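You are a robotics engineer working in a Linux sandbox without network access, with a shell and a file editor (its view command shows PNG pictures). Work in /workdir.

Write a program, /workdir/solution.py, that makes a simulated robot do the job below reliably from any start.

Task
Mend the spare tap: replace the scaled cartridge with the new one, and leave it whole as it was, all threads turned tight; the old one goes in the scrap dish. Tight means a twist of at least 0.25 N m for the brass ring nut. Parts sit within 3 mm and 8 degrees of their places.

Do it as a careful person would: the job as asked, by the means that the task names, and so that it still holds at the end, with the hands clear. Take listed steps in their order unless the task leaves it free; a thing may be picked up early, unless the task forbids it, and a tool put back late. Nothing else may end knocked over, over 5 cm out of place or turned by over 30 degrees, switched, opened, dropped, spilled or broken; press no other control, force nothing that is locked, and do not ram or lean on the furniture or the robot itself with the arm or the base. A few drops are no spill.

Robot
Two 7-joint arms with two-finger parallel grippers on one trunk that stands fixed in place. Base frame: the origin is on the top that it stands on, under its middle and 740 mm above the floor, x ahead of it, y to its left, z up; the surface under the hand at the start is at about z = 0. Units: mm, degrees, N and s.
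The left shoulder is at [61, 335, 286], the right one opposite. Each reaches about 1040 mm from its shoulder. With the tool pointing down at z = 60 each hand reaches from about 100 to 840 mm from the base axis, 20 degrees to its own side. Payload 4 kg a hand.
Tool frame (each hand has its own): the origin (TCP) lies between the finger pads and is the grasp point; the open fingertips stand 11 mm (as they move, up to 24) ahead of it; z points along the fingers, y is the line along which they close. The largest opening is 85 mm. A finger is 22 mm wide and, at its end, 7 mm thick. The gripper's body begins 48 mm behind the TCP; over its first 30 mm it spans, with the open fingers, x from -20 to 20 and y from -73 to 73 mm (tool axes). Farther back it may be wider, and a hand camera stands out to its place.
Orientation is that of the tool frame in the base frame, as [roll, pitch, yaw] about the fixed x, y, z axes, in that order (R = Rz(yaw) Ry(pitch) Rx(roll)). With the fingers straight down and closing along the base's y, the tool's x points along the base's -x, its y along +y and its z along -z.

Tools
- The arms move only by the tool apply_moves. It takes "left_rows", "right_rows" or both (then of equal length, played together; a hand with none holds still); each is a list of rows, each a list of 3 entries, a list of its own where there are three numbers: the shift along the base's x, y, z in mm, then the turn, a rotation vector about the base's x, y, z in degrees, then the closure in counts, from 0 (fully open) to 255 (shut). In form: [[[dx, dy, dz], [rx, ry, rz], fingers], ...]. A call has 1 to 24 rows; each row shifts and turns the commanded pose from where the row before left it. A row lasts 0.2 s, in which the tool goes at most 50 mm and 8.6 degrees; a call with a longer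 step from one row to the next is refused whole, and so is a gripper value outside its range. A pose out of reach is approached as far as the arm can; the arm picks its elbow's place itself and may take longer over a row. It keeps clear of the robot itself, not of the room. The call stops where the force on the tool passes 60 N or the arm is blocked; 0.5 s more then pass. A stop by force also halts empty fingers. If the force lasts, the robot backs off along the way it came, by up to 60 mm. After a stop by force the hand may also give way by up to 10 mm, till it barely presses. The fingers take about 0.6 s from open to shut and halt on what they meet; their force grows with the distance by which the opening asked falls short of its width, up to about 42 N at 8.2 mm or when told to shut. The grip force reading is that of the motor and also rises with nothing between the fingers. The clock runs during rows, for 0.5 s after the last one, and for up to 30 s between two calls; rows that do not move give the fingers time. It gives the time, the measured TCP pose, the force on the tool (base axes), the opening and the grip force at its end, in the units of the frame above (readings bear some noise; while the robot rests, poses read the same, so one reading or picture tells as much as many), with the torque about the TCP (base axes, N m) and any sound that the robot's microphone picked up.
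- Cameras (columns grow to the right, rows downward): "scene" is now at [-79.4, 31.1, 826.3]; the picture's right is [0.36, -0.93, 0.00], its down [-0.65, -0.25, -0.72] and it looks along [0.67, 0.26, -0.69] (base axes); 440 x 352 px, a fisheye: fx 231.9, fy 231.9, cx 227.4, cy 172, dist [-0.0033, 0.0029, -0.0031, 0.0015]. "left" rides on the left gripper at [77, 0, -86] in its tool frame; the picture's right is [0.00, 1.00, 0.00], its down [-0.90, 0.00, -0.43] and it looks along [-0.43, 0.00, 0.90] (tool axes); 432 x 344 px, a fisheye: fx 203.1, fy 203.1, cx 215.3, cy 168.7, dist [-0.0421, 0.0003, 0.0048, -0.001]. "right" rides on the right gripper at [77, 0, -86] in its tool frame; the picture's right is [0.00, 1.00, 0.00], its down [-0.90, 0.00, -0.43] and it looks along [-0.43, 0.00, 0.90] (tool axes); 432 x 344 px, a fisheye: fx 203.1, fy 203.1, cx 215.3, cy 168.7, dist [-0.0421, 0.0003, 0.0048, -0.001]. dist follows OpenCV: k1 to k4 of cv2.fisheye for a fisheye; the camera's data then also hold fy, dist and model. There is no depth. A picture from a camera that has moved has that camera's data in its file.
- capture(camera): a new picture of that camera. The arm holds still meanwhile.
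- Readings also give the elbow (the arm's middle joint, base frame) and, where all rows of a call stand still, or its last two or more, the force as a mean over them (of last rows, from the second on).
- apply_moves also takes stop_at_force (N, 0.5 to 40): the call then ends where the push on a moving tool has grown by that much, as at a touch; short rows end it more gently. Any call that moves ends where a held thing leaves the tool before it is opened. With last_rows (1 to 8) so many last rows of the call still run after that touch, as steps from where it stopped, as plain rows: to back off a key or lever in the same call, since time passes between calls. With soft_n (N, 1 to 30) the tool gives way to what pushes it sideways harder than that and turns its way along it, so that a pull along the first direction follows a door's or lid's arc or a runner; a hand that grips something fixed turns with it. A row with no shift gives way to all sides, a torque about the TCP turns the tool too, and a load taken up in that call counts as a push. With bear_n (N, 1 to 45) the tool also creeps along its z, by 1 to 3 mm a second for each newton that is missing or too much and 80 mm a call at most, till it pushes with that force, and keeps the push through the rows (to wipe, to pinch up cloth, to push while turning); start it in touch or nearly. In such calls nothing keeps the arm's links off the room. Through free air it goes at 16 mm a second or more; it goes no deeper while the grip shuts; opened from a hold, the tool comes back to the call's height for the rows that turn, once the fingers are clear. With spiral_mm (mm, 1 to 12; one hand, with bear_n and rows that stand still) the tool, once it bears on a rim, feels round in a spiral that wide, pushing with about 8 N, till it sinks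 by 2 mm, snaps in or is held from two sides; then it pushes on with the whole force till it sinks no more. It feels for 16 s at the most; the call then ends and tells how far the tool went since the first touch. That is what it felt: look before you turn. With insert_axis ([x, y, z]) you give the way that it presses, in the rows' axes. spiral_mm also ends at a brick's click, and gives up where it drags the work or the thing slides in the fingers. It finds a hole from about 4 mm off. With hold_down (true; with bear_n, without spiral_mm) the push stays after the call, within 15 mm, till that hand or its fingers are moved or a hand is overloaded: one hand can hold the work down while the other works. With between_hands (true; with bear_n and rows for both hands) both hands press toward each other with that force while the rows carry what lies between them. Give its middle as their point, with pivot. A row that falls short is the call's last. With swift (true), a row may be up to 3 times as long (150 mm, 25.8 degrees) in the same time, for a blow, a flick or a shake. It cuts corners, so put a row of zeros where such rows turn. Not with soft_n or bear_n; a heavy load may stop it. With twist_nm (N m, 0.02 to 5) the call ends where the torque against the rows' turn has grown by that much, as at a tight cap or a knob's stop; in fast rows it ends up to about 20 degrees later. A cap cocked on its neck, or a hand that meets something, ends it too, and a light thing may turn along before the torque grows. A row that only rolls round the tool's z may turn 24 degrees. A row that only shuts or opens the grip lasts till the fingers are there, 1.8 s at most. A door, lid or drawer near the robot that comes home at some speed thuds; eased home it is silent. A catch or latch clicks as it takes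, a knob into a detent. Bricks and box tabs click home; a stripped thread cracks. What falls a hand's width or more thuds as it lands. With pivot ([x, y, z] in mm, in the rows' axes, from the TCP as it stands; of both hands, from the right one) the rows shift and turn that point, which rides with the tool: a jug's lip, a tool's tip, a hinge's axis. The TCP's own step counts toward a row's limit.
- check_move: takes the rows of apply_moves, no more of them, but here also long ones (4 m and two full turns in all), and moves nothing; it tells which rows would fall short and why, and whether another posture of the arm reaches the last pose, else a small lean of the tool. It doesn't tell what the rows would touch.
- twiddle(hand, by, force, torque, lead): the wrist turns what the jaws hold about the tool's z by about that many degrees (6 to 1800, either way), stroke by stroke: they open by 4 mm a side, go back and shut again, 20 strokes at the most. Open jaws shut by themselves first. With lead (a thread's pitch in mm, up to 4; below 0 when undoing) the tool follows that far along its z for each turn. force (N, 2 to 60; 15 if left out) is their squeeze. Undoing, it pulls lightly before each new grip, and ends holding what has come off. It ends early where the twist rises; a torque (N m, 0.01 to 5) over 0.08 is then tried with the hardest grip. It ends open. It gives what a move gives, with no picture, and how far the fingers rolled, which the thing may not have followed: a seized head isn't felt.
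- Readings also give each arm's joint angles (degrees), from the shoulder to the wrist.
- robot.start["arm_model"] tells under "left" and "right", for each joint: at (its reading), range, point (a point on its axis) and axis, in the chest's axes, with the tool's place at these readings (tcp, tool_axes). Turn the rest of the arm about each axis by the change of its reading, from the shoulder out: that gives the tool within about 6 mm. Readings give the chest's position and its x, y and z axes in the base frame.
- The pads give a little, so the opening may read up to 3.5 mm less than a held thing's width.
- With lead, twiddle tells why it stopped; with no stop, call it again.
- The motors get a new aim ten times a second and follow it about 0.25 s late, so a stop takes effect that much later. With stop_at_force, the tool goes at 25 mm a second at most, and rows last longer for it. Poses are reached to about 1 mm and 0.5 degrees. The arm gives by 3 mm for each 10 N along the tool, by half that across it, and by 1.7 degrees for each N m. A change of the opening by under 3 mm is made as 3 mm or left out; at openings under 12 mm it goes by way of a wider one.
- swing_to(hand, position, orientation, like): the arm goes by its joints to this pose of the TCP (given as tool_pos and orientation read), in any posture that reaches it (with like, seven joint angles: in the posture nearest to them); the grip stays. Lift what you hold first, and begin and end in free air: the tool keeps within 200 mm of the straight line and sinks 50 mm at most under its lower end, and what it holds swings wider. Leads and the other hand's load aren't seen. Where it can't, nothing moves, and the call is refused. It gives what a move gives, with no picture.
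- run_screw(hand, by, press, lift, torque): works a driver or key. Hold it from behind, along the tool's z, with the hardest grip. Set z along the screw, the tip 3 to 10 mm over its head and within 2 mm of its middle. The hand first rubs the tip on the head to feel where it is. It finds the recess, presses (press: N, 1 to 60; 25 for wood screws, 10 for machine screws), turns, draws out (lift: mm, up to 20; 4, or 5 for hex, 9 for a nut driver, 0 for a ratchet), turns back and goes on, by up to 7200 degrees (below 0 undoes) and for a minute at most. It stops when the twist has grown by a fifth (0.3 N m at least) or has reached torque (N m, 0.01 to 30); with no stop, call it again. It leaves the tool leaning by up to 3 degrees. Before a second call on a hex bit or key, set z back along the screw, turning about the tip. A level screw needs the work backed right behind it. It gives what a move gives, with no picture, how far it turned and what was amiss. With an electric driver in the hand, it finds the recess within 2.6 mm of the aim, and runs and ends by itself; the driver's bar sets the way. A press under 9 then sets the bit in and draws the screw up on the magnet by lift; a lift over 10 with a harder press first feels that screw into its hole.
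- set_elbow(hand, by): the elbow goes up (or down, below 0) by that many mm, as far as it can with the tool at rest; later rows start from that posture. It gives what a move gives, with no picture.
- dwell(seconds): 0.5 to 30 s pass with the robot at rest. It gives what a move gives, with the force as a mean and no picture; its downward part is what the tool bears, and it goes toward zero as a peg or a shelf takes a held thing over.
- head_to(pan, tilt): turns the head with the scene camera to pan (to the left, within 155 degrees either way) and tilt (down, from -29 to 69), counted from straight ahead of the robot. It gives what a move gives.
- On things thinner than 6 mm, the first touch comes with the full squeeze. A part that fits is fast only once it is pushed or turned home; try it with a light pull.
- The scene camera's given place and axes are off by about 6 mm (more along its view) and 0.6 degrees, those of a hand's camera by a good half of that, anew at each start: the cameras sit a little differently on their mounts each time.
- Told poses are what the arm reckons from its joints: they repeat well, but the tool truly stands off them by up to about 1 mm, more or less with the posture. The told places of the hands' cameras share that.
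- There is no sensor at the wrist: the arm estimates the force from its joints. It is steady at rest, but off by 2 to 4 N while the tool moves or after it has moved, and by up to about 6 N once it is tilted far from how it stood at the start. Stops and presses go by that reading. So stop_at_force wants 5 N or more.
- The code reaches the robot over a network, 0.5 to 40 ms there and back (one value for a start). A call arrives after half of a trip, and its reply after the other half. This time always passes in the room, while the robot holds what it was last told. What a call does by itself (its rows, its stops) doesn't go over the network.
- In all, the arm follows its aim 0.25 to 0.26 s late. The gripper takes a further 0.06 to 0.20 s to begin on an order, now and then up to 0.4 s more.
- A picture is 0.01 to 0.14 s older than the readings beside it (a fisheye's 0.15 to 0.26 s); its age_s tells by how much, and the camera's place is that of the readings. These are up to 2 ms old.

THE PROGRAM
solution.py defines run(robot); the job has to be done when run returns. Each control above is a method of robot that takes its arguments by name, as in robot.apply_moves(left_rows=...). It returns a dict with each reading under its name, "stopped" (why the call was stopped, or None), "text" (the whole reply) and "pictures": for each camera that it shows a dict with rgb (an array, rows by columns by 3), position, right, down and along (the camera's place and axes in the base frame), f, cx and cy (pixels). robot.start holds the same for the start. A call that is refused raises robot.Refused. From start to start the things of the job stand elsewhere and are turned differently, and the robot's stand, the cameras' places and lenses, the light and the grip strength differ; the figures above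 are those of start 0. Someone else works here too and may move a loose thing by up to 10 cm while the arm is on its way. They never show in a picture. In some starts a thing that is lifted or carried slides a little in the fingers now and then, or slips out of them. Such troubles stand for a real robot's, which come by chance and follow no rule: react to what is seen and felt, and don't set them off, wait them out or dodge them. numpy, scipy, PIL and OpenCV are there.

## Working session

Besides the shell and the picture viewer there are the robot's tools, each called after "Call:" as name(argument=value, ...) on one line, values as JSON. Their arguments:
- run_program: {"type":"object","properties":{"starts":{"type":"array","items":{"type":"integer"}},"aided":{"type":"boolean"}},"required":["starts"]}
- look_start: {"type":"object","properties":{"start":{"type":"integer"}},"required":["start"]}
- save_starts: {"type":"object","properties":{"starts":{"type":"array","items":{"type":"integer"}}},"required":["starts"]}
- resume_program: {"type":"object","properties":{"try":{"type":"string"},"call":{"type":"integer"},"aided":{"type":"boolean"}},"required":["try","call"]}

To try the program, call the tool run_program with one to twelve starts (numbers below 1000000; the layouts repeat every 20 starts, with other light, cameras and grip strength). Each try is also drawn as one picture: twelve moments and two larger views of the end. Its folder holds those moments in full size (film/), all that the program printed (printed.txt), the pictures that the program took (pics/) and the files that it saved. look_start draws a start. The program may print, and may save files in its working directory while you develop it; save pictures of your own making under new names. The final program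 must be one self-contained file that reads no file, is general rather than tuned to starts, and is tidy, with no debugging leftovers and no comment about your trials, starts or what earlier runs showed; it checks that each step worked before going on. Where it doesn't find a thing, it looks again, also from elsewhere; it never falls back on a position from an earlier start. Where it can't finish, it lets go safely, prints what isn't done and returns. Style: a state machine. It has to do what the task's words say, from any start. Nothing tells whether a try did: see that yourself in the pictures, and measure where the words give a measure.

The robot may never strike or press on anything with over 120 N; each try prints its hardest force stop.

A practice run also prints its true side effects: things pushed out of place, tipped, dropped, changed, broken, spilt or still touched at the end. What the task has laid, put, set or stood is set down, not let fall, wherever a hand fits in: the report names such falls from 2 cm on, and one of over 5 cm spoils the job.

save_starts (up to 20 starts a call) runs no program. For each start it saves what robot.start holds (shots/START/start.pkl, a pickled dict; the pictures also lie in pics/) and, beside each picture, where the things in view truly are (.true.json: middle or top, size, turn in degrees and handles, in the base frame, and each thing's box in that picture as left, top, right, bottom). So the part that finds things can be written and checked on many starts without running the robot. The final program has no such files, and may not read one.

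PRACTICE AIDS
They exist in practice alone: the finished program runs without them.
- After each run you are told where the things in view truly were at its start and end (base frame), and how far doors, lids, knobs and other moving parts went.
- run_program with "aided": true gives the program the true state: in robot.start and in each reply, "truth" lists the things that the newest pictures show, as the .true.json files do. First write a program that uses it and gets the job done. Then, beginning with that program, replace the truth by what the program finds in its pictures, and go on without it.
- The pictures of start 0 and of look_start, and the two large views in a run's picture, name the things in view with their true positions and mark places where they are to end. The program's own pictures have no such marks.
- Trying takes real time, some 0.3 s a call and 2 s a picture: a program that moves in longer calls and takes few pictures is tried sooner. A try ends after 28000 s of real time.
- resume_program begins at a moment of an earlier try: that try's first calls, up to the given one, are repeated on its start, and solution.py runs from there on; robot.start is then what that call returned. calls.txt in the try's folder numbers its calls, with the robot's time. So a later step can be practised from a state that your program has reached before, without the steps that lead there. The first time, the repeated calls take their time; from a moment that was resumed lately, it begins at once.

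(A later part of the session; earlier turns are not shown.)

```bash
cd /workdir && cat src/c_tap.py src/d_parts.py
```

```text
# ---------------------------------------------------------------- the tap

PLATE_SIZE, PLATE_TOP, PLATE_OFFSET = (180.0, 140.0), 8.0, 30.0


@dataclass
class Tap:
    """The foot of the tap's axis and the direction of its spout."""
    place: np.ndarray
    yaw: float

    def plate_middle(self):
        return self.place + PLATE_OFFSET * heading(self.yaw)

    def outline(self, eye):
        """Points where the plate ends against the table for this eye, and their normals."""
        points, normals = rim_points(PLATE_SIZE, self.yaw, 5.0, 8.0)
        points = points + self.plate_middle()
        facing = ((eye - points) * normals).sum(axis=1) > 0
        return points + np.where(facing, 0.0, PLATE_TOP)[:, None] * UP, normals

    def hides(self, eye, points):
        """Which points the tap's body, spout or lever may cover."""
        hidden = np.zeros(points.shape[:-1], bool)
        along, across = heading(self.yaw), heading(self.yaw + 90)
        for z in np.arange(10.0, 175.0, 8.0):
            share = (z - eye[2]) / (points[..., 2] - eye[2])
            spot = eye + share[..., None] * (points - eye) - self.place
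            u, v = spot @ along, spot @ across
            hidden |= np.hypot(u, v) < 31
            if 55 < z < 100 or z > 145:
                hidden |= (u > 0) & (u < (138 if z < 100 else 99)) & (np.abs(v) < 19)
        return hidden


def find_tap(views):
    """A rough pose of the tap, from its dark plate on the table, or None."""
    teal = table_layer(views, "teal", PLATE_TOP)
    score, middle, yaw = find_rectangle(teal, table_layer(views, "wood", 0), PLATE_SIZE, 8.0)
    if score < 0.25:
        return None
    along, across = np.meshgrid(np.linspace(-85, 85, 35), np.linspace(-60, 60, 25))
    top = at(middle, PLATE_TOP) + along[..., None] * heading(yaw) + across[..., None] * heading(yaw + 90)

    def bare_share(tap):
        bare = [view.read(view.teal, top)[view.shows(top) & ~tap.hides(view.place, top)] for view in views]
        return np.concatenate(bare).mean()

    return max((Tap(middle - PLATE_OFFSET * heading(way), way) for way in (yaw, yaw - 180)), key=bare_share)


def plate_edges(view, tap, reach):
    """Where the plate's outline is seen: the points' numbers, their pixels and normals."""
    points, normals = tap.outline(view.place)
    pixels = view.project(points)
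    tangent = view.project(points + np.cross(UP, normals)) - pixels
    across = tangent[:, ::-1] * [1, -1] / np.linalg.norm(tangent, axis=1)[:, None]
    across *= np.sign(((view.project(points + normals) - pixels) * across).sum(axis=1))[:, None]
    steps = np.arange(-reach - 4, reach + 4.01, 0.25)
    lines = pixels[:, None] + steps[:, None] * across[:, None]
    teal, wood = view.pick(view.teal, lines), view.pick(view.wood, lines)
    red = view.pick(view.rgb, lines) @ np.array([1.0, 0.0, -0.7], np.float32)
    slope = (red[:, 20:-12] - red[:, 12:-20]) * teal[:, :-32] * np.maximum(wood[:, 32:], 0.3)
    clear = np.ones(len(points), bool)
    for side in (-6.0, 6.0):
        clear &= view.shows(points + side * normals) & ~tap.hides(view.place, points + side * normals)
    numbers, found = [], []
    for i in np.flatnonzero(clear & (slope.max(axis=1) > 5)):
        stretch = red[i, slope[i].argmax():][2:31]
        low, high = stretch[:3].mean(), stretch[-3:].mean()
        if high - low > 12:
            bright = np.clip((stretch - low) / (high - low), -0.1, 1.1)
            offset = steps[slope[i].argmax() + 30] + 0.125 - 0.25 * bright.sum()
            numbers.append(i)
            found.append(pixels[i] + offset * across[i])
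    return numbers, np.reshape(found, (-1, 2)), across[numbers]


def fit_tap(views, tap, mount=None):
    """Refine the tap's pose on the plate's edges, and the camera's mount if one is given.

    Returns the pose, or None if the edges do not bear it out, and the mount.
    """
    state = np.concatenate([tap.place[:2], [tap.yaw, 0.0], [] if mount is None else mount])

    def pose(values):
        if mount is not None:
            for view in views:
                view.remount(values[4:])
        return Tap(at(values, 0), values[2])

    def misses(values, edges):
        guess = pose(values)
        return np.concatenate([
            ((view.project(guess.outline(view.place)[0][numbers]) - pixels) * across).sum(axis=1) + values[3]
            for view, (numbers, pixels, across) in zip(views, edges)])

    def cost(values, edges):
        prior = values[3:] / np.array([0.5, 3, 3, 3, 0.4, 0.4, 0.4])[:len(values) - 3]
        return np.concatenate([misses(values, edges), 0.5 * prior])

    for reach in (9, 4, 2):
        edges = [plate_edges(view, pose(state), reach) for view in views]
        if sum(len(numbers) for numbers, _, _ in edges) < 20:
            return None, mount
        state = least_squares(cost, state, args=(edges,), loss="cauchy", f_scale=reach / 5, max_nfev=20).x
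    fitting = np.abs(misses(state, edges)) < 0.8
    normals = rim_points(PLATE_SIZE, 0, 5.0, 8.0)[1][np.concatenate([numbers for numbers, _, _ in edges]).astype(int)]
    if np.abs(normals[fitting, :2]).sum(axis=0).min() < 8 * len(views) or fitting.mean() < 0.7:
        return None, mount
    return pose(state), (None if mount is None else state[4:])


# ---------------------------------------------------------------- loose things

@dataclass(frozen=True)
class Part:
    name: str
    width: float    # of its round body
    length: float   # of that body
    height: float   # in all
    hold: float     # the TCP's height over its foot
    seat: float     # its foot's height in the whole tap
    entered: float  # with its foot below this height it has found its way on
    crown: float    # the height, in the whole tap, at which the fingertips meet it
    span: float     # their opening for that


HANDLE = Part("handle", 48, 24, 36, 25, 131, 142, 156, 14)
DOME = Part("dome cover", 52, 38, 38, 32, 92, 108, 128.5, 36)
NUT = Part("ring nut", 47, 26, 26, 25, 96, 110, 122, 30)
OLD = Part("scaled cartridge", 35, 40, 66, 49.5, 80, 96, 146, 0)
NEW = Part("new cartridge", 35, 40, 66, 44, 80, 96, 146, 0)

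THREAD_PITCH, THREAD_LENGTH = 1.5, 4.5
LEVER_LENGTH, LEVER_WIDTH, LEVER_GRIP = 93.0, 22.0, np.array([80.0, 0.0, 30.0])
DISH_SIZE, DISH_RIM, DISH_FLOOR = (130.0, 110.0), 25.0, 4.0


@dataclass
class Pose:
    """Where a part rests: the point under its body, its yaw, and its roll from upright about that yaw."""
    part: Part
    ground: np.ndarray
    yaw: float = 0.0
    roll: float = 0.0
    score: float = 1.0

    @property
    def lying(self):
        return self.roll % 180 != 0

    @property
    def middle(self):
        return self.ground + UP * (self.part.width if self.lying else self.part.length) / 2

    @property
    def axes(self):
        propped = 0.0 if self.part is not HANDLE or self.roll == 0 else 9.0 if self.lying else -6.0
        return turn("z", self.yaw) @ turn("y", propped) @ turn("x", self.roll)

    @property
    def thickness(self):
        """What the jaws close on."""
        return self.part.length if self.lying and self.part is HANDLE else self.part.width

    @property
    def hold(self):
        return self.part.width / 2 + 10 if self.lying else self.part.hold

    @property
    def top(self):
        return self.ground[2] + (self.part.width if self.lying else self.part.height)

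    def matches(self, other):
        """Whether a grip that suits one pose suits the other."""
        turned = abs(wrap(self.yaw - other.yaw)) if self.lying or self.part is HANDLE else 0.0
        return self.roll == other.roll and turned < 20 and apart(self.ground, other.ground) < 12

    def points(self, local):
        """Points given from the part's foot in its own axes."""
        return self.middle + (local - UP * self.part.length / 2) @ self.axes.T


@dataclass
class Dish:
    place: np.ndarray
    yaw: float


def find_dish(views):
    """The red dish, or None."""
    red = table_layer(views, "red", DISH_RIM - 5)
    score, middle, yaw = find_rectangle(red, 1.0 - red, DISH_SIZE, 9.0)
    return Dish(at(middle, DISH_FLOOR), yaw) if score > 0.35 else None


def ring(radius, z):
    return np.array([radius * heading(angle) + z * UP for angle in range(0, 360, 12)])


def lathe(*profile):
    """Points on a turned surface, from its (radius, height) profile going up the outside, with their normals."""
    points, normals = [], []
    for (r0, z0), (r1, z1) in zip(profile, profile[1:]):
        points += [ring(r0, z0), ring(r1, z1)]
        normals += [ring(z1 - z0, r0 - r1) / np.hypot(r1 - r0, z1 - z0)] * 2
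    return np.concatenate(points), np.concatenate(normals)


@dataclass
class Looks:
    """What tells a part in a picture."""
    colour: str         # a colour class of View
    rolls: tuple        # the ways it can come to rest
    body: tuple         # from lathe
    extras: tuple = ()  # more convex pieces in that colour
    holes: tuple = ()   # convex pieces that may show any colour
    mark: tuple = ()    # a layer of View, points where it is high and points where it is low
    marked: tuple = ()  # the rolls in which the mark shows
    mirror: bool = False


LEVER = np.array([(x, y, z + rise) for x, z in ((22, 15), (LEVER_LENGTH, 30)) for y in (-11, 11) for rise in (0, 5)], float)
HUB = lathe((0, 0), (24, 0), (24, 18), (22, 21), (14, 23), (0, 24))
CAP = lathe((0, 0), (26, 0), (26, 27), (23, 33), (13, 38))
CARTRIDGE = lathe((0, 0), (17.5, 0), (17.5, 40), (0, 40))
STEM = (np.vstack([ring(12, 40), ring(12, 48)]), np.vstack([ring(4.5, 48), ring(4.5, 66)]))
RED_DOT, BLUE_DOT = (ring(0.8, 23.3) + [0, side, 0] for side in (-4, 4))
LOOKS = {
    HANDLE: Looks("grey", (0, 90, 180, 270), HUB, (LEVER,), (), ("ruddy", RED_DOT, BLUE_DOT), (0,), True),
    DOME: Looks("grey", (0, 90, 180), CAP, (), (ring(14, 38),), ("shade", ring(16, 37), ring(10, 38)), (0, 180), True),
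    NUT: Looks("brass", (0, 90, 180), lathe((0, 0), (23.5, 0), (23.5, 26), (0, 26)), (), (ring(13.5, 26),),
               ("shade", ring(15, 26), ring(10, 26)), (0, 180)),
    OLD: Looks("mottled", (0, 90), CARTRIDGE, STEM),
    NEW: Looks("blue", (0, 90), CARTRIDGE, (), STEM, ("pale", ring(5, 48), ring(15, 30)), (0, 90)),
}


class Patch:
    """A piece of a picture laid on a level plane, where a part's outline is tried against its colour."""

    LEVEL, RADIUS, CELL, RIM = 20.0, 135.0, 1.25, 11.0

    def __init__(self, view, part, middle, hidden):
        self.view, self.looks = view, LOOKS[part]
        self.grid = Grid(middle - self.RADIUS, middle + self.RADIUS, self.CELL)
        points = self.grid.points(self.LEVEL)
        seen = view.shows(points) & ~hidden[TABLE.index(points)]
        colour = view.read(getattr(view, self.looks.colour), points)
        self.inside, self.outside = (np.where(seen, colour, np.float32(unseen)) for unseen in (0.65, 0.15))

    def paint(self, pieces, rim=0.0):
        """A mask of what these convex pieces cover, and of a rim round them."""
        eye, mask = self.view.place, np.zeros(self.inside.shape, np.uint8)
        for piece in pieces:
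            flat = eye + (piece - eye) * ((self.LEVEL - eye[2]) / (piece[:, 2:] - eye[2]))
            hull = cv2.convexHull(np.rint((flat[:, :2] - self.grid.low)[:, ::-1] * 16 / self.CELL).astype(np.int32))
            cv2.fillConvexPoly(mask, hull, 1, cv2.LINE_8, 4)
            if rim:
                cv2.polylines(mask, [hull], True, 1, int(2 * rim / self.CELL), cv2.LINE_8, 4)
        return mask

    def cover(self, pose):
        """Masks of where the part would show its colour in this pose, and of its surroundings."""
        looks = self.looks
        body = pose.points(looks.body[0])
        if looks.mirror:    # where chrome mirrors the table it looks like the table
            normals, rays = looks.body[1] @ pose.axes.T, body - self.view.place
            facing = (rays * normals).sum(axis=1)
            upward = rays[:, 2] - 2 * facing * normals[:, 2] > -0.25 * np.linalg.norm(rays, axis=1)
            body = body[(facing < 0) & (upward | (looks.body[1][:, 2] < -0.9))]
        pieces = [body] + [pose.points(piece) for piece in looks.extras]
        cover, holes = self.paint(pieces), self.paint([pose.points(piece) for piece in looks.holes])
        return cover if pose.lying else cover & ~holes, self.paint(pieces, self.RIM) & ~cover & ~holes

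    def score(self, pose):
        """How well this pose explains the picture, from 0 to 1."""
        cover, around = self.cover(pose)
        marked = 0.4
        if pose.roll in self.looks.marked:
            layer, *spots = self.looks.mark
            high, low = self.view.read(getattr(self.view, layer), pose.points(np.array(spots)))
            marked = float(np.tanh(np.maximum(high - low, 0) / 0.4).mean())
        return cv2.mean(self.inside, cover)[0] * (1 - cv2.mean(self.outside, around)[0]) ** 2 * (0.7 + 0.3 * marked)

    def refine(self, pose, steps):
        """Shift and turn the pose while its score grows."""
        best = self.score(pose)
        moves = [(heading(angle), 0.0) for angle in range(0, 360, 90)]
        if pose.lying or pose.part is HANDLE:
            moves += [(np.zeros(3), 2.0), (np.zeros(3), -2.0)]
        for step in steps:
            for _ in range(5):
                tries = [replace(pose, ground=pose.ground + step * shift, yaw=pose.yaw + step * spin) for shift, spin in moves]
                scores = [self.score(other) for other in tries]
                if max(scores) <= best:
                    break
                best, pose = max(scores), tries[np.argmax(scores)]
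        return replace(pose, score=best)


def blobs(view, part, hidden, within):
    """Places on the table where the part's colour stands out from what is around it."""
    points = TABLE.points(Patch.LEVEL)
    colour = view.read(getattr(view, LOOKS[part].colour), points) * (view.shows(points) & ~hidden)
    spread = part.width / 4 / TABLE.cell
    peak = (cv2.GaussianBlur(colour, (0, 0), 1.2 * spread) - 1.5 * cv2.GaussianBlur(colour, (0, 0), 3 * spread)) * within
    for _ in range(4):
        cell = np.unravel_index(peak.argmax(), peak.shape)
        if peak[cell] < 0.03:
            return
        yield points[cell]
        peak[TABLE.disc(points[cell], 30)] = 0


def find_poses(view, part, hidden, within, floor):
    """The poses of a part that the picture bears out, the likeliest first.

    hidden, within and floor are layers on TABLE: what something else covers in this view,
    where to look, and how high a part would rest.
    """
    found = []
    for blob in blobs(view, part, hidden, within):
        patch = Patch(view, part, blob, hidden)
        for roll in LOOKS[part].rolls:
            pose = Pose(part, at(blob, floor[TABLE.index(blob)]), 0.0, roll)
            rise = pose.middle[2] + (8 if LOOKS[part].mirror else 0) - Patch.LEVEL
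            pose.ground[:2] += (view.place - blob)[:2] * rise / (view.place[2] - Patch.LEVEL)
            yaws = range(0, 360, 15) if pose.lying or part is HANDLE else [0]
            pose = patch.refine(max((replace(pose, yaw=float(yaw)) for yaw in yaws), key=patch.score), (5, 2.5))
            if pose.score > 0.25:
                found.append(patch.refine(pose, (1.2, 0.6)))
    return sorted(found, key=lambda pose: -pose.score)
```

```bash
cd /workdir && cat src/e_room.py src/f_hand.py dev/tail.py
```

```text
# ---------------------------------------------------------------- room for the hand

SHOULDER = np.array([61.0, -335.0, 286.0])
MIRROR = np.array([1.0, -1.0, 1.0])
WRIST_BACK, WRIST_NEAR, WRIST_FAR = 310.0, 270.0, 700.0
ROLL_RANGE = 140.0
TRAVEL = 215.0


def tool_axes(phi, tilt=0.0):
    """The tool with its camera toward phi, and its wrist leaning that way by tilt."""
    return turn("z", phi + 180) @ turn("y", -tilt) @ np.diag([-1.0, 1.0, -1.0])


def outward(place):
    return np.degrees(np.arctan2(place[..., 1] - SHOULDER[1], place[..., 0] - SHOULDER[0]))


def unwound(phi, place):
    """The same direction, counted as the wrist can roll to it at this place."""
    return outward(place) + wrap(phi - outward(place))


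def in_reach(places, phi, tilt=0.0):
    wrist = places - WRIST_BACK * tool_axes(phi, tilt)[:, 2]
    span = np.linalg.norm(wrist - SHOULDER, axis=-1)
    return (span > WRIST_NEAR) & (span < WRIST_FAR) & (np.abs(wrap(phi - outward(wrist))) < ROLL_RANGE)


def hand_points(opening):
    """Points on the outside of the gripper, its camera and the wrist, in tool axes."""
    half, tip = opening / 2, fingertip(opening - 25)
    rings = [(11, half, tip), (11, half + 9, tip), (11, half + 16, -10), (20, half + 31, -35), (20, 73, -60)]
    points = [(sx * x, sy * y, z) for x, y, z in rings for sx in (-1, 1) for sy in (-1, 1)]
    points += [(x, y, -78) for x in (55, 80, 108) for y in (-25, 0, 25)]
    points += [(*(55 * heading(angle)[:2]), z) for z in range(-100, -380, -45) for angle in range(0, 360, 60)]
    return np.array(points, float)


class Room:
    """How high things stand on the table, and how far the hand keeps from them."""

    LEVELS = np.array([0.0, 12.0, 22.0, 45.0, 75.0, 110.0, 150.0, 200.0, 270.0])

    def __init__(self, bare, tap, dish, poses):
        taken = (~bare).astype(np.uint8)
        large = cv2.morphologyEx(taken, cv2.MORPH_OPEN, np.ones((39, 39), np.uint8))
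        large = cv2.dilate(large, np.ones((13, 13), np.uint8)) & taken
        depth = cv2.distanceTransform(large, cv2.DIST_L2, 5) * TABLE.cell
        self.height = np.maximum(20.0 * taken, np.minimum(265.0, 30.0 * large + 3.0 * depth))
        self.height[:, [0, -1]] = self.height[[0, -1]] = 265.0
        for column in (SHOULDER, SHOULDER * MIRROR, np.array([-20.0, 0.0])):
            self.add_box(column, 0, (130, 130), 900)
        self.add_box(tap.plate_middle(), tap.yaw, PLATE_SIZE, PLATE_TOP)
        self.add_box(tap.place + 52 * heading(tap.yaw), tap.yaw, (160, 36), 95)
        self.add_box(tap.place, tap.yaw, (58, 58), 148)
        self.add_box(dish.place, dish.yaw, DISH_SIZE, DISH_RIM)
        for pose in poses:
            part = pose.part
            self.add_box(pose.points(UP * part.height / 2), pose.yaw,
                         (part.width, part.height if pose.lying else part.width), max(part.height, part.width) + 8)
            if part is HANDLE:
                self.add_box(pose.ground + LEVER_LENGTH / 2 * heading(pose.yaw), pose.yaw, (LEVER_LENGTH, 24), 36)
        self.gaps = np.dstack([
            np.minimum(cv2.distanceTransform((self.height <= level).astype(np.uint8), cv2.DIST_L2, 5), 100) * TABLE.cell
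            for level in self.LEVELS])

    def add_box(self, middle, yaw, size, height):
        inside = TABLE.box(middle, yaw, size)
        self.height[inside] = np.maximum(self.height[inside], height)

    def gap(self, points):
        """The least level distance of these points from what stands as high as they do."""
        level = np.maximum(np.searchsorted(self.LEVELS, points[..., 2]) - 1, 0)
        return self.gaps[(*TABLE.index(points), level)].min(axis=-1)

    def hand_gap(self, places, phi, tilt, opening):
        """That distance for the hand at these places; below zero where the arm does not reach them."""
        gap = self.gap(places[..., None, :] + hand_points(opening) @ tool_axes(phi, tilt).T)
        above = places * [1, 1, 0] + TRAVEL * UP
        return np.where(in_reach(places, phi, tilt) & in_reach(above, phi, tilt), np.minimum(gap, 35.0), -100.0)

    def free_spots(self, pose, facing, tilts, near):
        """Places on the table to set a held part down, each with a phi, the best first.

        The part's yaw is phi + facing.  The hand needs room there at each of the
        tilts, and room to take the part up again.
        """
        part = pose.part
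        spots = TABLE.points(0)[::3, ::3].reshape(-1, 3)
        around = self.gap(spots[:, None]) - part.width / 2
        spots, around = spots[around > 12], around[around > 12]
        way = near + np.linspace(0, 1, 12)[:, None] * (spots[:, None] - near)
        detour = np.minimum(self.gap(way * [1, 1, 0] + 160 * UP) - 45, 25)
        worth = np.minimum(around, 55) + detour - 0.04 * np.linalg.norm((spots - near)[:, :2], axis=1)
        grips, choices = spots + pose.hold * UP, []
        for phi in np.arange(0.0, 360.0, 15.0):
            again = [phi + facing + 180] if part is HANDLE else [phi] if pose.lying else [phi, phi + 90]
            room = np.min([self.hand_gap(grips, phi, tilt, part.width + 16) for tilt in tilts]
                          + [self.hand_gap(grips, side, 0, part.width + 30) for side in again], axis=0)
            if part is HANDLE:
                lever = np.array([50.0, 75.0, 100.0])[:, None] * heading(phi + facing)
                room = np.minimum(room, self.gap(spots[:, None] + lever) - 12)
            total = worth + 2 * room - 0.03 * np.abs(wrap(again[0] - outward(spots)))
            choices += [(total[i], spots[i], phi) for i in np.argsort(-total)[:40:8] if room[i] > 3]
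        return [(spot, phi) for _, spot, phi in sorted(choices, key=lambda choice: -choice[0])]


def bare_in(view):
    """Which cells of TABLE this view shows, and which of them look like the wood around them."""
    points = TABLE.points(0)
    seen = view.shows(points)
    wood = (view.read(view.wood, points) > 0.5) & seen
    ruddy = view.read(view.ruddy, points)
    usual = ruddy
    for _ in range(2):
        weight = (wood & (ruddy > usual - 0.04)).astype(np.float32)
        usual = cv2.GaussianBlur(ruddy * weight, (0, 0), 20) / (cv2.GaussianBlur(weight, (0, 0), 20) + 1e-4)
    bare = wood & (ruddy > usual - 0.075)
    return seen, cv2.erode((bare | ~seen).astype(np.uint8), np.ones((3, 3), np.uint8)).astype(bool) & seen


def bare_table(views):
    """The cells of TABLE that most views show as bare wood."""
    seen, bare = np.sum([bare_in(view) for view in views], axis=0)
    bare = (bare >= np.maximum(0.5 * seen, 1)).astype(np.uint8)
    return cv2.morphologyEx(cv2.medianBlur(bare, 3), cv2.MORPH_OPEN, np.ones((5, 5), np.uint8)) > 0

# ---------------------------------------------------------------- the hands

class Dropped(Trouble):
    """The part has left the fingers."""


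STILL = (np.zeros(3), np.zeros(3))


def hand_state(reply, side):
    axes = Rotation.from_euler("xyz", reply[side + "_orientation"], degrees=True).as_matrix()
    return np.array(reply[side + "_tool_pos"], float), axes, reply[side + "_grip_width"]


def leg(start, end, count):
    """Even (shift, turn) steps from one (place, phi, tilt) to another."""
    frames = [tool_axes(*angles) for angles in np.linspace(start[1:], end[1:], count + 1)]
    return [((end[0] - start[0]) / count, Rotation.from_matrix(after @ before.T).as_rotvec(degrees=True))
            for before, after in zip(frames, frames[1:])]


class Hand:
    """One arm: it moves, grips, feels, listens and looks."""

    def __init__(self, robot, side):
        self.robot, self.side = robot, side
        self.mount = np.zeros(6)
        self.closure = 0
        self.loaded = False
        self.sounds = ""
        self.tilt = 0.0
        place, wrist = np.array(robot.start[side + "_tool_pos"]), robot.start[side + "_joint angles"][6]
        self.phi = outward(place) + wrist if side == "right" else -outward(place * MIRROR) - wrist
        self.take_in(robot.start)

    def take_in(self, reply):
        self.place, self.axes, self.opening = hand_state(reply, self.side)
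        if self.axes[2, 2] < -0.3:
            self.phi += wrap(bearing(self.axes[:, 1]) + 90 - self.phi)
        self.twist = reply[self.side + "_ft_torque"][2]
        self.sounds += " ".join(line for line in reply.get("text", "").splitlines() if "heard" in line)

    def rows(self, steps):
        return {self.side + "_rows": [[shift.tolist(), spin.tolist(), self.closure] for shift, spin in steps]}

    def play(self, steps, **guard):
        """Run (shift, turn) steps.  Tells whether a guard stopped them."""
        while steps:
            batch, steps = steps[:24], steps[24:]
            reply = self.robot.apply_moves(**self.rows(batch), **guard)
            self.phi += sum(spin[2] for _, spin in batch) / 2
            self.take_in(reply)
            stopped = reply["stopped"] or ""
            if self.loaded and (self.opening < 4 or "left the tool" in stopped):
                self.loaded = False
                raise Dropped("the part slipped out of the fingers")
            if "left the tool" in stopped:
                done = re.search(r"row (\d+)", stopped)
                steps = batch[max(int(done[1]), 1) if done else 1:] + steps
            elif stopped and not guard:
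                raise Trouble(f"the arm was stopped: {stopped}")
            elif stopped:
                return True
        return False

    def reaches(self, *poses):
        """Whether the arm can pass these (place, phi, tilt) one after the other."""
        poses = [(self.place, self.phi, self.tilt), *poses]
        steps = [step for start, end in zip(poses, poses[1:]) for step in leg(start, end, 3)]
        return "fall short" not in self.robot.check_move(**self.rows(steps))["text"]

    def rest(self, rows=2, **guard):
        return self.play([STILL] * rows, **guard)

    def nudge(self, rise, step=4.0, **guard):
        count = int(np.ceil(abs(rise) / step))
        return self.play([(UP * rise / count, np.zeros(3))] * count, **guard)

    def roll(self, angle, step=8.0, **guard):
        """Turn about the tool's own axis; positive is anticlockwise as seen from the wrist."""
        count = max(1, int(np.ceil(abs(angle) / step)))
        axis = UP if self.tilt == 0 else -self.axes[:, 2]
        return self.play([(np.zeros(3), axis * angle / count)] * count, **guard)

    def go(self, place, phi=None, tilt=None, step=40.0, settle=2):
        """Go straight to a pose, from free air."""
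        phi = self.phi if phi is None else phi
        start = (self.place, self.phi, np.degrees(np.arctan2(-self.axes[:, 2] @ heading(self.phi), -self.axes[2, 2])))
        self.tilt = self.tilt if tilt is None else tilt
        askew = Rotation.from_matrix(tool_axes(*start[1:]) @ self.axes.T).as_rotvec(degrees=True)
        swing = np.hypot(phi - self.phi, self.tilt - start[2]) + np.linalg.norm(askew)
        count = int(np.ceil(max(np.linalg.norm(place - self.place) / step, swing / 7.5, 1)))
        steps = leg(start, (place, phi, self.tilt), count)
        spread = int(np.linalg.norm(askew) / 1.0) + 1
        for k in range(min(spread, count)):
            steps[k] = (steps[k][0], steps[k][1] + askew / min(spread, count))
        self.play(steps + [STILL] * settle)
        self.phi = phi + wrap(self.phi - phi) if self.tilt > -70 else phi
        if np.linalg.norm(place - self.place) > 8:
            raise Trouble("the arm cannot reach its aim")

    def rise(self, z=TRAVEL):
        if self.place[2] < z - 3:
            self.go(at(self.place, z), step=25.0, settle=0)

    def travel(self, place, phi, tilt=0.0):
        """Go to a pose over the top of everything on the table."""
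        self.rise()
        self.go(at(place, max(place[2], TRAVEL)), unwound(phi, place), tilt)
        if place[2] < TRAVEL:
            self.go(place, step=25.0)

    def lower(self, z, step=2.0, force=6.0):
        """Go down to z, or until something holds the hand up there.  Tells whether it did."""
        last = np.inf
        while self.place[2] > z + 0.5:
            if not self.nudge(z - self.place[2], step, stop_at_force=force):
                return False
            if self.place[2] > last - 1.5:
                return True
            last = self.place[2]
        return last < np.inf

    def open(self, width):
        self.loaded = False
        self.closure = int(np.clip(round(3 * (85.1 - width)), 0, 255))
        self.rest(1)

    def grip(self, width):
        """Shut the fingers.  Tells whether they met something of this width."""
        self.closure = 255
        self.rest(1)
        return abs(self.opening - width + 0.4) < 2.6

    def look(self):
        picture = self.robot.capture(camera=self.side)["pictures"][self.side]
        return View(picture, (self.place, self.axes, self.opening), self.mount)


# ======== DEV
import pickle as _pk, time as _tm
_S=dict(state='',truth={},job=None,t0=_tm.time(),n=0)
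def _log(*a):
    with open('log.txt','a') as f: print(*a,file=f)
def _name(part,T):
    key={HANDLE:'handle',DOME:'dome',NUT:'nut',OLD:'scaled',NEW:'new cart'}[part]
    return next((T[k] for k in T if key in k and 'goal' not in k and 'centre' in T[k]),None)
class _Robot:
    def __init__(s,r): s.r=r; s.start=r.start; s.Refused=r.Refused
    def __getattr__(s,k): return getattr(s.r,k)
    def check_move(s,**k):
        r=s.r.check_move(**k); _S['n']+=1
        if 'short' in r['text']: _log(_S['n'],'  CHECK',r['text'][:200])
        return r
    def apply_moves(s,**k):
        r=s.r.apply_moves(**k); _S['n']+=1
        h='right' if 'right_rows' in k else 'left'
        rows=k[h+'_rows']; d=np.sum([x[0] for x in rows],0); a=np.sum([x[1] for x in rows],0)
        ex=[l for l in r['text'].split('\n') if not l.startswith(('clock','left_','right_','chest','head')) and 'joints allow' not in l and 'as much as' not in l]
        _log(f"{_S['n']} {r['clock']:.0f} {'L ' if h=='left' else ''}{_S['state']} d{np.round(d,1).tolist()} a{a[2]:.0f} g{rows[0][2]}",{x:y for x,y in k.items() if x!=h+'_rows'} or '','p',r[h+'_tool_pos'],'F',r[h+'_contact_force'],'Tz',r[h+'_ft_torque'][2],'w',r[h+'_grip_width'],'j7',r[h+'_joint angles'][6],'STOP' if r['stopped'] else '',ex or '')
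        return r
    def capture(s,camera):
        r=s.r.capture(camera=camera); _S['n']+=1; j=_S['job']; h=j.hand
        T={x['name']:x for x in r.get('truth') or []}; _S['truth']=T
        pz=lambda p:(p.ground,p.yaw,p.roll) if isinstance(p,Pose) else p
        m=dict(pic=r['pictures'][camera],truth=r.get('truth'),hand=(h.place,h.axes,h.opening) if camera=='right' else None,mount=h.mount,state=_S['state'],part=j.part and j.part.name,load=h.loaded and j.part.name,tap=j.tap and (j.tap.place,j.tap.yaw),n=_S['n'],where={k.name:pz(v) for k,v in j.where.items()},dish=j.dish and (j.dish.place,j.dish.yaw),bare=None if j.bare is None else np.packbits(j.bare))
        _pk.dump(m,open(f"v{_S['n']:03d}_{_S['state'].replace(':','_')}.pkl",'wb'))
        t=j.part and _name(j.part,T)
        if t and not h.loaded: _log('   TRUE',j.part.name,t['centre'],'yaw',t['yaw'],'tilt',t['tilt'])
        if h.loaded and t:
            c=np.array(t['centre'])-(34.5*heading(t['yaw']) if j.part is HANDLE else 0)
            _log('   INHAND',j.part.name,'rel',np.round((c-h.place)@h.axes-[0,0,j.part.hold-j.part.height/2],1).tolist(),'tilt',t['tilt'],'yaw',round(wrap(t['yaw']-h.phi)),'z',h.place[2])
        return r
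if 'find_part' not in globals():
    def find_part(view,part,near):
        t=_name(part,_S['truth'])
        if not t: return None
        p=Pose(part,np.zeros(3),t['yaw'],0.0) if near is None else replace(near)
        if near is None and t['tilt']>45: p.roll=90.0 if t['tilt']<135 else 180.0
        if part is HANDLE: p.yaw=t['yaw']
        c=p.points(np.array([34.5 if part is HANDLE else 0,0,part.height/2]))-p.ground
        p.ground=np.array(t['centre'])-c; p.ground[2]=max(p.ground[2],0) if not p.roll else 0
        return p
else:
    _fp=find_part
    def find_part(view,part,*a,**k):
        t0=_tm.time(); p=_fp(view,part,*a,**k)
        _log('   FOUND',part.name,p and (np.round(p.ground,1).tolist(),round(wrap(p.yaw)),p.roll,round(getattr(p,'score',0),2)),f'{_tm.time()-t0:.1f}s'); return p
for _k in 'clear_view survey calibrate choose search take_off park scrap fetch stand_up turn_over offer screw press inspect recover give_up'.split():
    def _wrap(f,k):
        def g(self,*a):
            _S['state']=k+':'+(self.part.name.split()[0] if self.part else ''); return f(self,*a)
        g.__name__=k; return g
    if hasattr(Job,_k): setattr(Job,_k,_wrap(getattr(Job,_k),_k))
_tm0=Job.tap_moved
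def _tm1(self):
    d=_tm0(self); T=_S['truth'].get('spare mixer tap')
    _log('   TAP moved',round(d,2),np.round(self.tap.place[:2],1).tolist(),T and np.round((self.tap.place-np.array(T['centre'])+35*heading(T['yaw']))[:2],1).tolist()); return d
Job.tap_moved=_tm1
_print=print
def print(*a,**k):
    _print(*a,**k)
    if 'file' not in k: _log('>>>',*a)
def run(robot):
    j=Job(_Robot(robot)); _S['job']=j
    try: j.run()
    finally: print('real',round(_tm.time()-_S['t0']),'calls',_S['n'])
```

```bash
cd /workdir && cat src/g_job.py
```

```text
# ---------------------------------------------------------------- the job

FITTED, PERCHED, HELD, SCRAPPED, LOST = "in the tap", "loose on the tap", "in the hand", "in the dish", "not found"
TAKE_DOWN, REBUILD = [HANDLE, DOME, NUT, OLD], [NEW, NUT, DOME, HANDLE]
LEFT_REST = np.array([280.0, 540.0, 400.0])
HANDOVER = np.array([390.0, -140.0, 350.0])
LOOKOUTS = [((250, 0, 350), 170), ((330, 190, 330), 170), ((330, -230, 350), 120), ((330, 0, 330), 10)]
QUARTER_TURN = (35.0, -55.0)    # tilts that turn what points at the camera's side upward
TIGHT = 0.3    # N m
MOST_TROUBLES = 8


class Job:
    """The state machine.  Each state is a method that returns the next one."""

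    def __init__(self, robot):
        self.robot = robot
        self.hand, self.helper = Hand(robot, "right"), Hand(robot, "left")
        self.where = {HANDLE: FITTED, DOME: FITTED, NUT: FITTED, OLD: FITTED, NEW: LOST}    # or a Pose on the table
        self.part = None
        self.held, self.facing, self.held_tilt = None, 180.0, 0.0
        self.views, self.bare, self.tap, self.dish = [], None, None, None
        self.mistaken = []
        self.troubles = Counter()

    def run(self):
        state = self.clear_view
        while state:
            try:
                state = state()
            except (Trouble, self.robot.Refused) as trouble:
                print(f"{state.__name__} ({self.part.name if self.part else 'table'}): {trouble}")
                stage = (self.part, self.where[OLD] is SCRAPPED)
                self.troubles[stage] += 1
                state = self.recover if self.troubles[stage] <= MOST_TROUBLES else self.give_up

    # ------------------------------------------------------------ states

    def clear_view(self):
        """Note what the start shows, and take the left arm out of the way."""
        start = self.robot.start
        self.views = [View(start["pictures"]["scene"])]
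        self.views += [View(start["pictures"][side], hand_state(start, side)) for side in ("left", "right")]
        self.helper.go(LEFT_REST, -90.0)
        return self.survey

    def survey(self):
        """Find the tap and the dish."""
        for place, phi in LOOKOUTS:
            self.hand.travel(np.array(place, float), phi)
            view = self.hand.look()
            self.views.append(view)
            self.tap = find_tap([view]) or self.tap
            self.dish = find_dish([view]) or self.dish
            if self.tap and self.dish:
                return self.calibrate
        raise Trouble("the tap and the dish are not both to be seen")

    def calibrate(self):
        """Look at the tap from several sides, to learn how the camera sits on the hand."""
        views = []
        for z, side in ((330, 90), (TRAVEL, 100), (TRAVEL, 10), (TRAVEL, -80), (330, -30)):
            self.hand.travel(at(self.tap.place, z), outward(self.tap.place) + side)
            views.append(self.hand.look())
        tap, mount = fit_tap(views, find_tap(views) or self.tap, np.zeros(6))
        if tap is None or any(fit is not None and apart(fit.place, tap.place) > 1.5
                              for fit, _ in (fit_tap([view], tap) for view in views)):
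            raise Trouble("the views of the tap do not agree")
        self.tap, self.hand.mount = tap, mount
        self.bare = bare_table(self.views + views)
        return self.choose

    def choose(self):
        """Pick the next step from where the parts are."""
        for self.part, where in self.where.items():
            if where is LOST or where is PERCHED:
                return self.search if where is LOST else self.take_off
        if self.where[OLD] is not SCRAPPED:
            self.part = next((part for part in TAKE_DOWN if self.where[part] is FITTED), OLD)
            return self.take_off if self.where[self.part] is FITTED else self.fetch
        self.part = next((part for part in REBUILD if self.where[part] is not FITTED), None)
        return self.fetch if self.part else self.inspect

    def search(self):
        """Look over the table for a part whose place is not known."""
        self.hand.open(85)
        self.where[self.part] = self.seek(self.spot_part, self.part.name)
        return self.choose

    def take_off(self):
        """Lift the uppermost part off the tap."""
        hand, part = self.hand, self.part
        hand.open(part.width + 24)
        self.over_tap(part.seat + part.height + 32, self.tap.yaw + 180)
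        if hand.lower(part.seat + part.hold, 5.0, 7.0):
            raise Trouble("the fingers cannot get round it")
        if self.tap_moved() > 4:
            raise Trouble("the tap has moved")
        hand.go(at(self.tap.place, part.seat + part.hold))
        if not hand.grip(part.width):
            if self.where[part] is PERCHED:
                self.where[part] = LOST
            raise Trouble("the fingers did not close on it")
        if part is NUT:
            self.unscrew()
        if hand.nudge(16, 3.0, stop_at_force=22):
            raise Trouble("it does not come off")
        self.lift(Pose(part, self.tap.place, self.tap.yaw))
        return self.scrap if part is OLD else self.park

    def park(self):
        """Set the held part down on a free place of the table."""
        self.put_down([self.held_tilt])
        self.hand.rise()
        return self.choose

    def scrap(self):
        """Set the old cartridge down in the dish."""
        hand = self.hand
        for z in (TRAVEL, TRAVEL, 125, 125):
            spot, phi, tilt = self.dish_spot()
            if z == TRAVEL:
                hand.travel(at(spot, z), phi, tilt)
            else:
                hand.go(at(spot, z), unwound(phi, spot), tilt)
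            was, self.dish = self.dish, find_dish([hand.look()]) or self.seek(lambda view: find_dish([view]), "dish")
            if z < TRAVEL and apart(was.place, self.dish.place) < 10:
                break
        else:
            raise Trouble("the dish does not stay in its place")
        self.set_down(spot + self.held.hold * UP)
        self.where[OLD] = SCRAPPED
        hand.rise()
        return self.choose

    def fetch(self):
        """Take a loose part up from the table."""
        hand, part = self.hand, self.part
        for _ in range(5):
            planned = self.where[part]
            phi, tilt, second = self.plan_grip(planned)
            hand.open(min(planned.thickness + 30, 85))
            hand.travel(at(planned.ground, TRAVEL), phi, tilt)
            for look in ("from above", "from near", "between the fingers"):
                pose = self.locate(planned)
                if not pose.matches(planned):
                    break
                if part is HANDLE or pose.lying:
                    phi += wrap(pose.yaw - planned.yaw)
                planned, grip = pose, pose.ground + pose.hold * UP
                hand.go(at(grip, pose.top + 45 if look == "from above" else hand.place[2]), unwound(phi, grip))
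                if look == "from near" and hand.lower(grip[2], 5.0, 7.0):
                    break
            else:
                return self.take_up(pose, second)
            hand.rise()
        raise Trouble("the fingers cannot get round it")

    def take_up(self, pose, second):
        hand, part = self.hand, self.part
        gripped = hand.grip(pose.thickness)
        if gripped and second:
            hand.open(part.width + 16)
            hand.roll(second, 15.0)
            gripped = hand.grip(part.width)
        if not gripped:
            raise Trouble("the fingers did not close on it")
        self.lift(pose)
        if part is OLD:
            return self.scrap
        if pose.roll and part is not HANDLE:
            return self.stand_up
        if second is None:
            return self.park
        return self.turn_over if pose.roll else self.offer

    def stand_up(self):
        """Bring a round part onto its foot by quarter turns, resting it on the table between them."""
        hand, part = self.hand, self.part
        away = self.held.lying and self.held.axes[:, 2] @ heading(self.held.yaw - self.facing) < 0
        first, last = QUARTER_TURN[::-1] if away else QUARTER_TURN
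        pose = self.put_down([self.held_tilt, first, 0.0, last])
        while pose.roll:
            pose = self.quarter_turn(pose, Pose(part, pose.ground, hand.phi + 90, pose.roll - 90), first, last)
        hand.go(pose.ground + pose.hold * UP, tilt=0.0)
        hand.rise()
        return self.choose

    def quarter_turn(self, pose, turned, first, last):
        hand, part, phi = self.hand, self.part, self.hand.phi

        def behind(middle, tilt):
            return middle - (fingertip(part.width) - 6) * tool_axes(phi, tilt)[:, 2]

        hand.go(behind(pose.middle, first), phi, first)
        if not hand.grip(part.width):
            raise Trouble("the fingers did not close on it")
        hand.loaded, self.where[part] = True, HELD
        self.held, self.facing, self.held_tilt = pose, pose.yaw - phi, first
        hand.nudge(30, 10.0)
        hand.go(behind(turned.middle + 30 * UP, last), phi, last)
        self.set_down(behind(turned.middle, last))
        self.where[part] = turned
        return turned

    def turn_over(self):
        """Let the left hand turn the handle upright by its lever."""
        self.roll_handle(self.held.roll, 0.0)
        return self.park

    def roll_handle(self, roll, new_roll):
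        hand, helper, pose = self.hand, self.helper, self.held
        along = heading(90)
        hand.travel(HANDOVER, -90.0, -np.degrees(np.arcsin(pose.axes[2, 0])))
        middle = hand.place + hand.axes[:, 2] * (pose.ground[2] + pose.hold - pose.middle[2])
        arm = LEVER_GRIP - UP * HANDLE.length / 2
        lever = middle + turn("z", 90) @ turn("x", roll) @ arm
        helper.open(55)
        helper.go(lever + 70 * along, -90.0, -90.0)
        helper.roll(roll, 15.0)
        helper.play([(-10 * along, np.zeros(3))] * 7 + [STILL] * 2)
        if not helper.grip(LEVER_WIDTH):
            print("lever", helper.opening)
        hand.open(78)
        hand.go(hand.place + 60 * UP, tilt=0.0)
        helper.roll(new_roll - roll, 10.0)
        turned = Pose(HANDLE, np.zeros(3), 90.0, new_roll % 360)
        grip = lever - turn("z", 90) @ turn("x", new_roll) @ arm + (turned.hold - turned.middle[2]) * UP
        hand.go(at(grip, hand.place[2]))
        hand.look()
        if hand.lower(grip[2], 5.0, 7.0) or not hand.grip(turned.thickness):
            raise Trouble("the fingers cannot take it back")
        helper.open(55)
        helper.play([(10 * along, np.zeros(3))] * 7)
        self.lift(turned)
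        helper.roll(-new_roll, 15.0)
        helper.go(LEFT_REST, -90.0, 0.0)

    def offer(self):
        """Lower the held part onto the tap until it rests there."""
        hand, part = self.hand, self.part
        over = (104 if part is NEW else 146) + part.hold + 12
        self.over_tap(over, self.tap.yaw - self.facing if part is HANDLE else self.tap.yaw + 180)
        hand.go(at(self.tap.place, hand.place[2] - 6))
        hand.lower(part.seat + part.hold - 4)
        if hand.place[2] - part.hold > part.entered:
            hand.rest(4, bear_n=8, spiral_mm=6)
        if hand.place[2] - part.hold > part.entered:
            raise Trouble("it does not go on")
        hand.open(part.width + 14)
        self.where[part] = PERCHED
        return self.screw if part is NUT else self.press

    def screw(self):
        """Run the nut down its thread and tighten it."""
        hand = self.hand
        turned, seated = 0.0, False
        for _ in range(14):
            self.regrip_nut(max(THREAD_LENGTH - THREAD_PITCH * turned / 360, 0), 90)
            before = hand.phi
            if seated:
                twists = []
                for _ in range(7):
                    hand.roll(-6, 2.0)
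                    twists.append(hand.twist)
                if np.mean(twists[1:]) > TIGHT:
                    hand.open(NUT.width + 14)
                    return self.press
            hand.nudge(-1.5)
            stopped = hand.roll(outward(self.tap.place) - 90 - hand.phi, twist_nm=0.4)
            turned += before - hand.phi
            seated = stopped or THREAD_PITCH * turned / 360 > THREAD_LENGTH
        raise Trouble("it does not get tight")

    def press(self):
        """Feel with the fingertips that the part is home, and push it there if it snaps on."""
        hand, part = self.hand, self.part
        home = part.crown + fingertip(part.span)
        hand.go(at(hand.place, home + 14), unwound(self.tap.yaw + 180, hand.place) if part is NUT else None)
        hand.open(part.span)
        self.tap_moved()
        hand.go(at(self.tap.place, home + 10))
        hand.lower(home - 6)
        if part in (DOME, HANDLE):
            hand.rest(12, bear_n=32)
        error = hand.place[2] - home
        hand.nudge(14)
        hand.rise()
        if abs(error) > 3:
            raise Trouble("it is not home")
        self.where[part] = FITTED
        return self.choose

    def inspect(self):
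        self.hand.open(85)
        self.hand.travel(at(self.tap.place, 330), self.tap.yaw + 180)
        print("The tap is mended.")

    def recover(self):
        if self.hand.loaded:
            self.hand.rise()
            return self.park
        if self.where.get(self.part) is HELD:
            self.where[self.part] = LOST
        self.hand.open(max(self.hand.opening, 70))
        self.hand.rise()
        return self.choose if self.bare is not None else self.survey

    def give_up(self):
        print("Not done.")

    # ------------------------------------------------------------ looking

    def room(self):
        """The table with everything on it but the part that is being worked on."""
        poses = [pose for part, pose in self.where.items() if isinstance(pose, Pose) and part is not self.part]
        return Room(self.bare, self.tap, self.dish, poses)

    def seek(self, find, name):
        """Look over the table from several places."""
        for place, phi in LOOKOUTS:
            self.hand.travel(np.array(place, float), phi, self.hand.tilt if self.hand.loaded else 0.0)
            found = find(self.hand.look())
            if found:
                return found
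        raise Trouble(f"the {name} is not to be seen")

    def spot_part(self, view):
        return find_part(view, self.part, None)

    def locate(self, expected):
        pose = find_part(self.hand.look(), self.part, expected)
        self.where[self.part] = pose or LOST
        if not pose:
            raise Trouble("it is not where it was")
        return pose

    def tap_moved(self):
        """Look at the tap again.  Tells how far it is from where it was thought to be."""
        def find(view):
            rough = find_tap([view])
            return rough and fit_tap([view], rough)[0]

        view = self.hand.look()
        was, self.tap = self.tap, fit_tap([view], self.tap)[0] or find(view) or self.seek(find, "tap")
        return apart(was.place, self.tap.place) + abs(wrap(was.yaw - self.tap.yaw)) / 2

    # ------------------------------------------------------------ handling

    def over_tap(self, z, phi):
        facing = phi - self.tap.yaw
        for _ in range(4):
            self.hand.travel(at(self.tap.place, TRAVEL), self.tap.yaw + facing)
            if self.tap_moved() < 5:
                self.hand.go(at(self.tap.place, z))
                if self.tap_moved() < 2:
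                    return
        raise Trouble("the tap does not stay in its place")

    def lift(self, pose):
        hand = self.hand
        hand.loaded, self.where[self.part] = True, HELD
        self.held, self.facing, self.held_tilt = pose, pose.yaw - hand.phi, hand.tilt
        hand.rise()

    def regrip_nut(self, lift, side):
        hand = self.hand
        hand.open(NUT.width + 13)
        hand.roll(outward(self.tap.place) + side - hand.phi, 15.0)
        hand.go(at(self.tap.place, NUT.seat + NUT.hold + lift))
        if not hand.grip(NUT.width):
            raise Trouble("the fingers did not close on it")

    def unscrew(self):
        """Half a turn at a time, until the nut follows a light pull."""
        hand = self.hand
        for stroke in range(12):
            self.regrip_nut(min(stroke * THREAD_PITCH / 2, THREAD_LENGTH), -90)
            hand.roll(180, 12.0)
            if (stroke + 2) * THREAD_PITCH / 2 <= THREAD_LENGTH:
                continue
            z = hand.place[2]
            hand.nudge(4)
            if hand.place[2] > z + 2.8:
                return
            hand.nudge(-4)
        raise Trouble("it does not come free")

    def put_down(self, tilts):
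        """Set the held part down where the hand has room at these tilts, the first being its own."""
        hand, held = self.hand, self.held
        for _ in range(4):
            for spot, phi in self.room().free_spots(held, self.facing, tilts, self.tap.place)[:30]:
                above, phi = at(spot, TRAVEL), unwound(phi, spot)
                if hand.reaches((above, phi, tilts[0]), *[(spot + held.hold * UP, phi, tilt) for tilt in tilts]):
                    break
            else:
                raise Trouble("there is no free place for it")
            hand.travel(above, phi, tilts[0])
            seen, bare = bare_in(hand.look())
            taken = seen & ~bare & TABLE.disc(spot, held.part.width / 2 + 12)
            if taken.sum() < 12:
                break
            self.bare &= ~taken
        self.set_down(spot + held.hold * UP)
        self.where[self.part] = Pose(self.part, spot, hand.phi + self.facing, held.roll)
        return self.where[self.part]

    def set_down(self, place):
        """Lower the held part until it rests, with the TCP near this place, and let go."""
        hand = self.hand
        hand.go(place + 30 * UP, step=25.0)
        if not hand.lower(place[2] - 12) or hand.place[2] > place[2] + 18:
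            raise Trouble("it finds no footing")
        hand.open(hand.opening + 16)

    def dish_spot(self):
        """A place in the dish, and the phi and tilt that reach it with the cartridge least tipped."""
        phi = outward(self.dish.place)
        for tip in (0, 8, -8, 16, -16, 24, -24, 32, -32):
            for shift in (0, 15):
                spot, tilt = self.dish.place + shift * heading(phi), self.held_tilt + tip
                if in_reach(spot + self.held.hold * UP, phi, tilt) and in_reach(at(spot, TRAVEL), phi, tilt):
                    return spot, phi, tilt
        raise Trouble("the dish is out of reach")

    def plan_grip(self, pose):
        """The phi and tilt of a grip, and the roll to a second one that centres the part.

        That roll is None for a makeshift grip, after which the part is to be set down again.
        """
        room, grip = self.room(), pose.ground + pose.hold * UP

        def worth(phi, tilt):
            gap = room.hand_gap(grip, phi, tilt, min(pose.thickness + 30, 85))
            return float(gap) - 0.02 * abs(wrap(phi - outward(grip))) - 0.3 * abs(tilt)

        if pose.part is HANDLE:
            phis = pose.yaw + np.add.outer([0, 180], [0] if pose.lying else [0, 20, -20, 40, -40]).ravel()
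            direct = [(worth(pose.yaw + 180, 0), pose.yaw + 180, 0.0, 0.0)]
        elif pose.lying:
            phis, direct = pose.yaw + np.array([-90, 90]), []
        else:
            phis = outward(grip) + np.arange(-135.0, 136.0, 15.0)
            direct = [(min(worth(phi, 0), worth(phi + 90, 0), worth(phi + 45, 0) + 5), phi, 0.0, 90.0) for phi in phis[:-6]]
        makeshift = [(worth(phi, tilt), phi, tilt, None) for phi in phis for tilt in np.arange(-40.0, 31.0, 10.0)]
        choices = [choice for choice in sorted(direct, key=itemgetter(0), reverse=True) if choice[0] > 3][:4]
        choices += [choice for choice in sorted(makeshift, key=itemgetter(0), reverse=True) if choice[0] > -50][:20]
        for _, phi, tilt, second in choices:
            phi = unwound(phi, grip)
            if self.hand.reaches((at(grip, TRAVEL), phi, tilt), (grip, phi, tilt), (grip, phi + (second or 0), tilt)):
                return phi, tilt, second
        raise Trouble("it is out of reach")


def run(robot):
    Job(robot).run()
```

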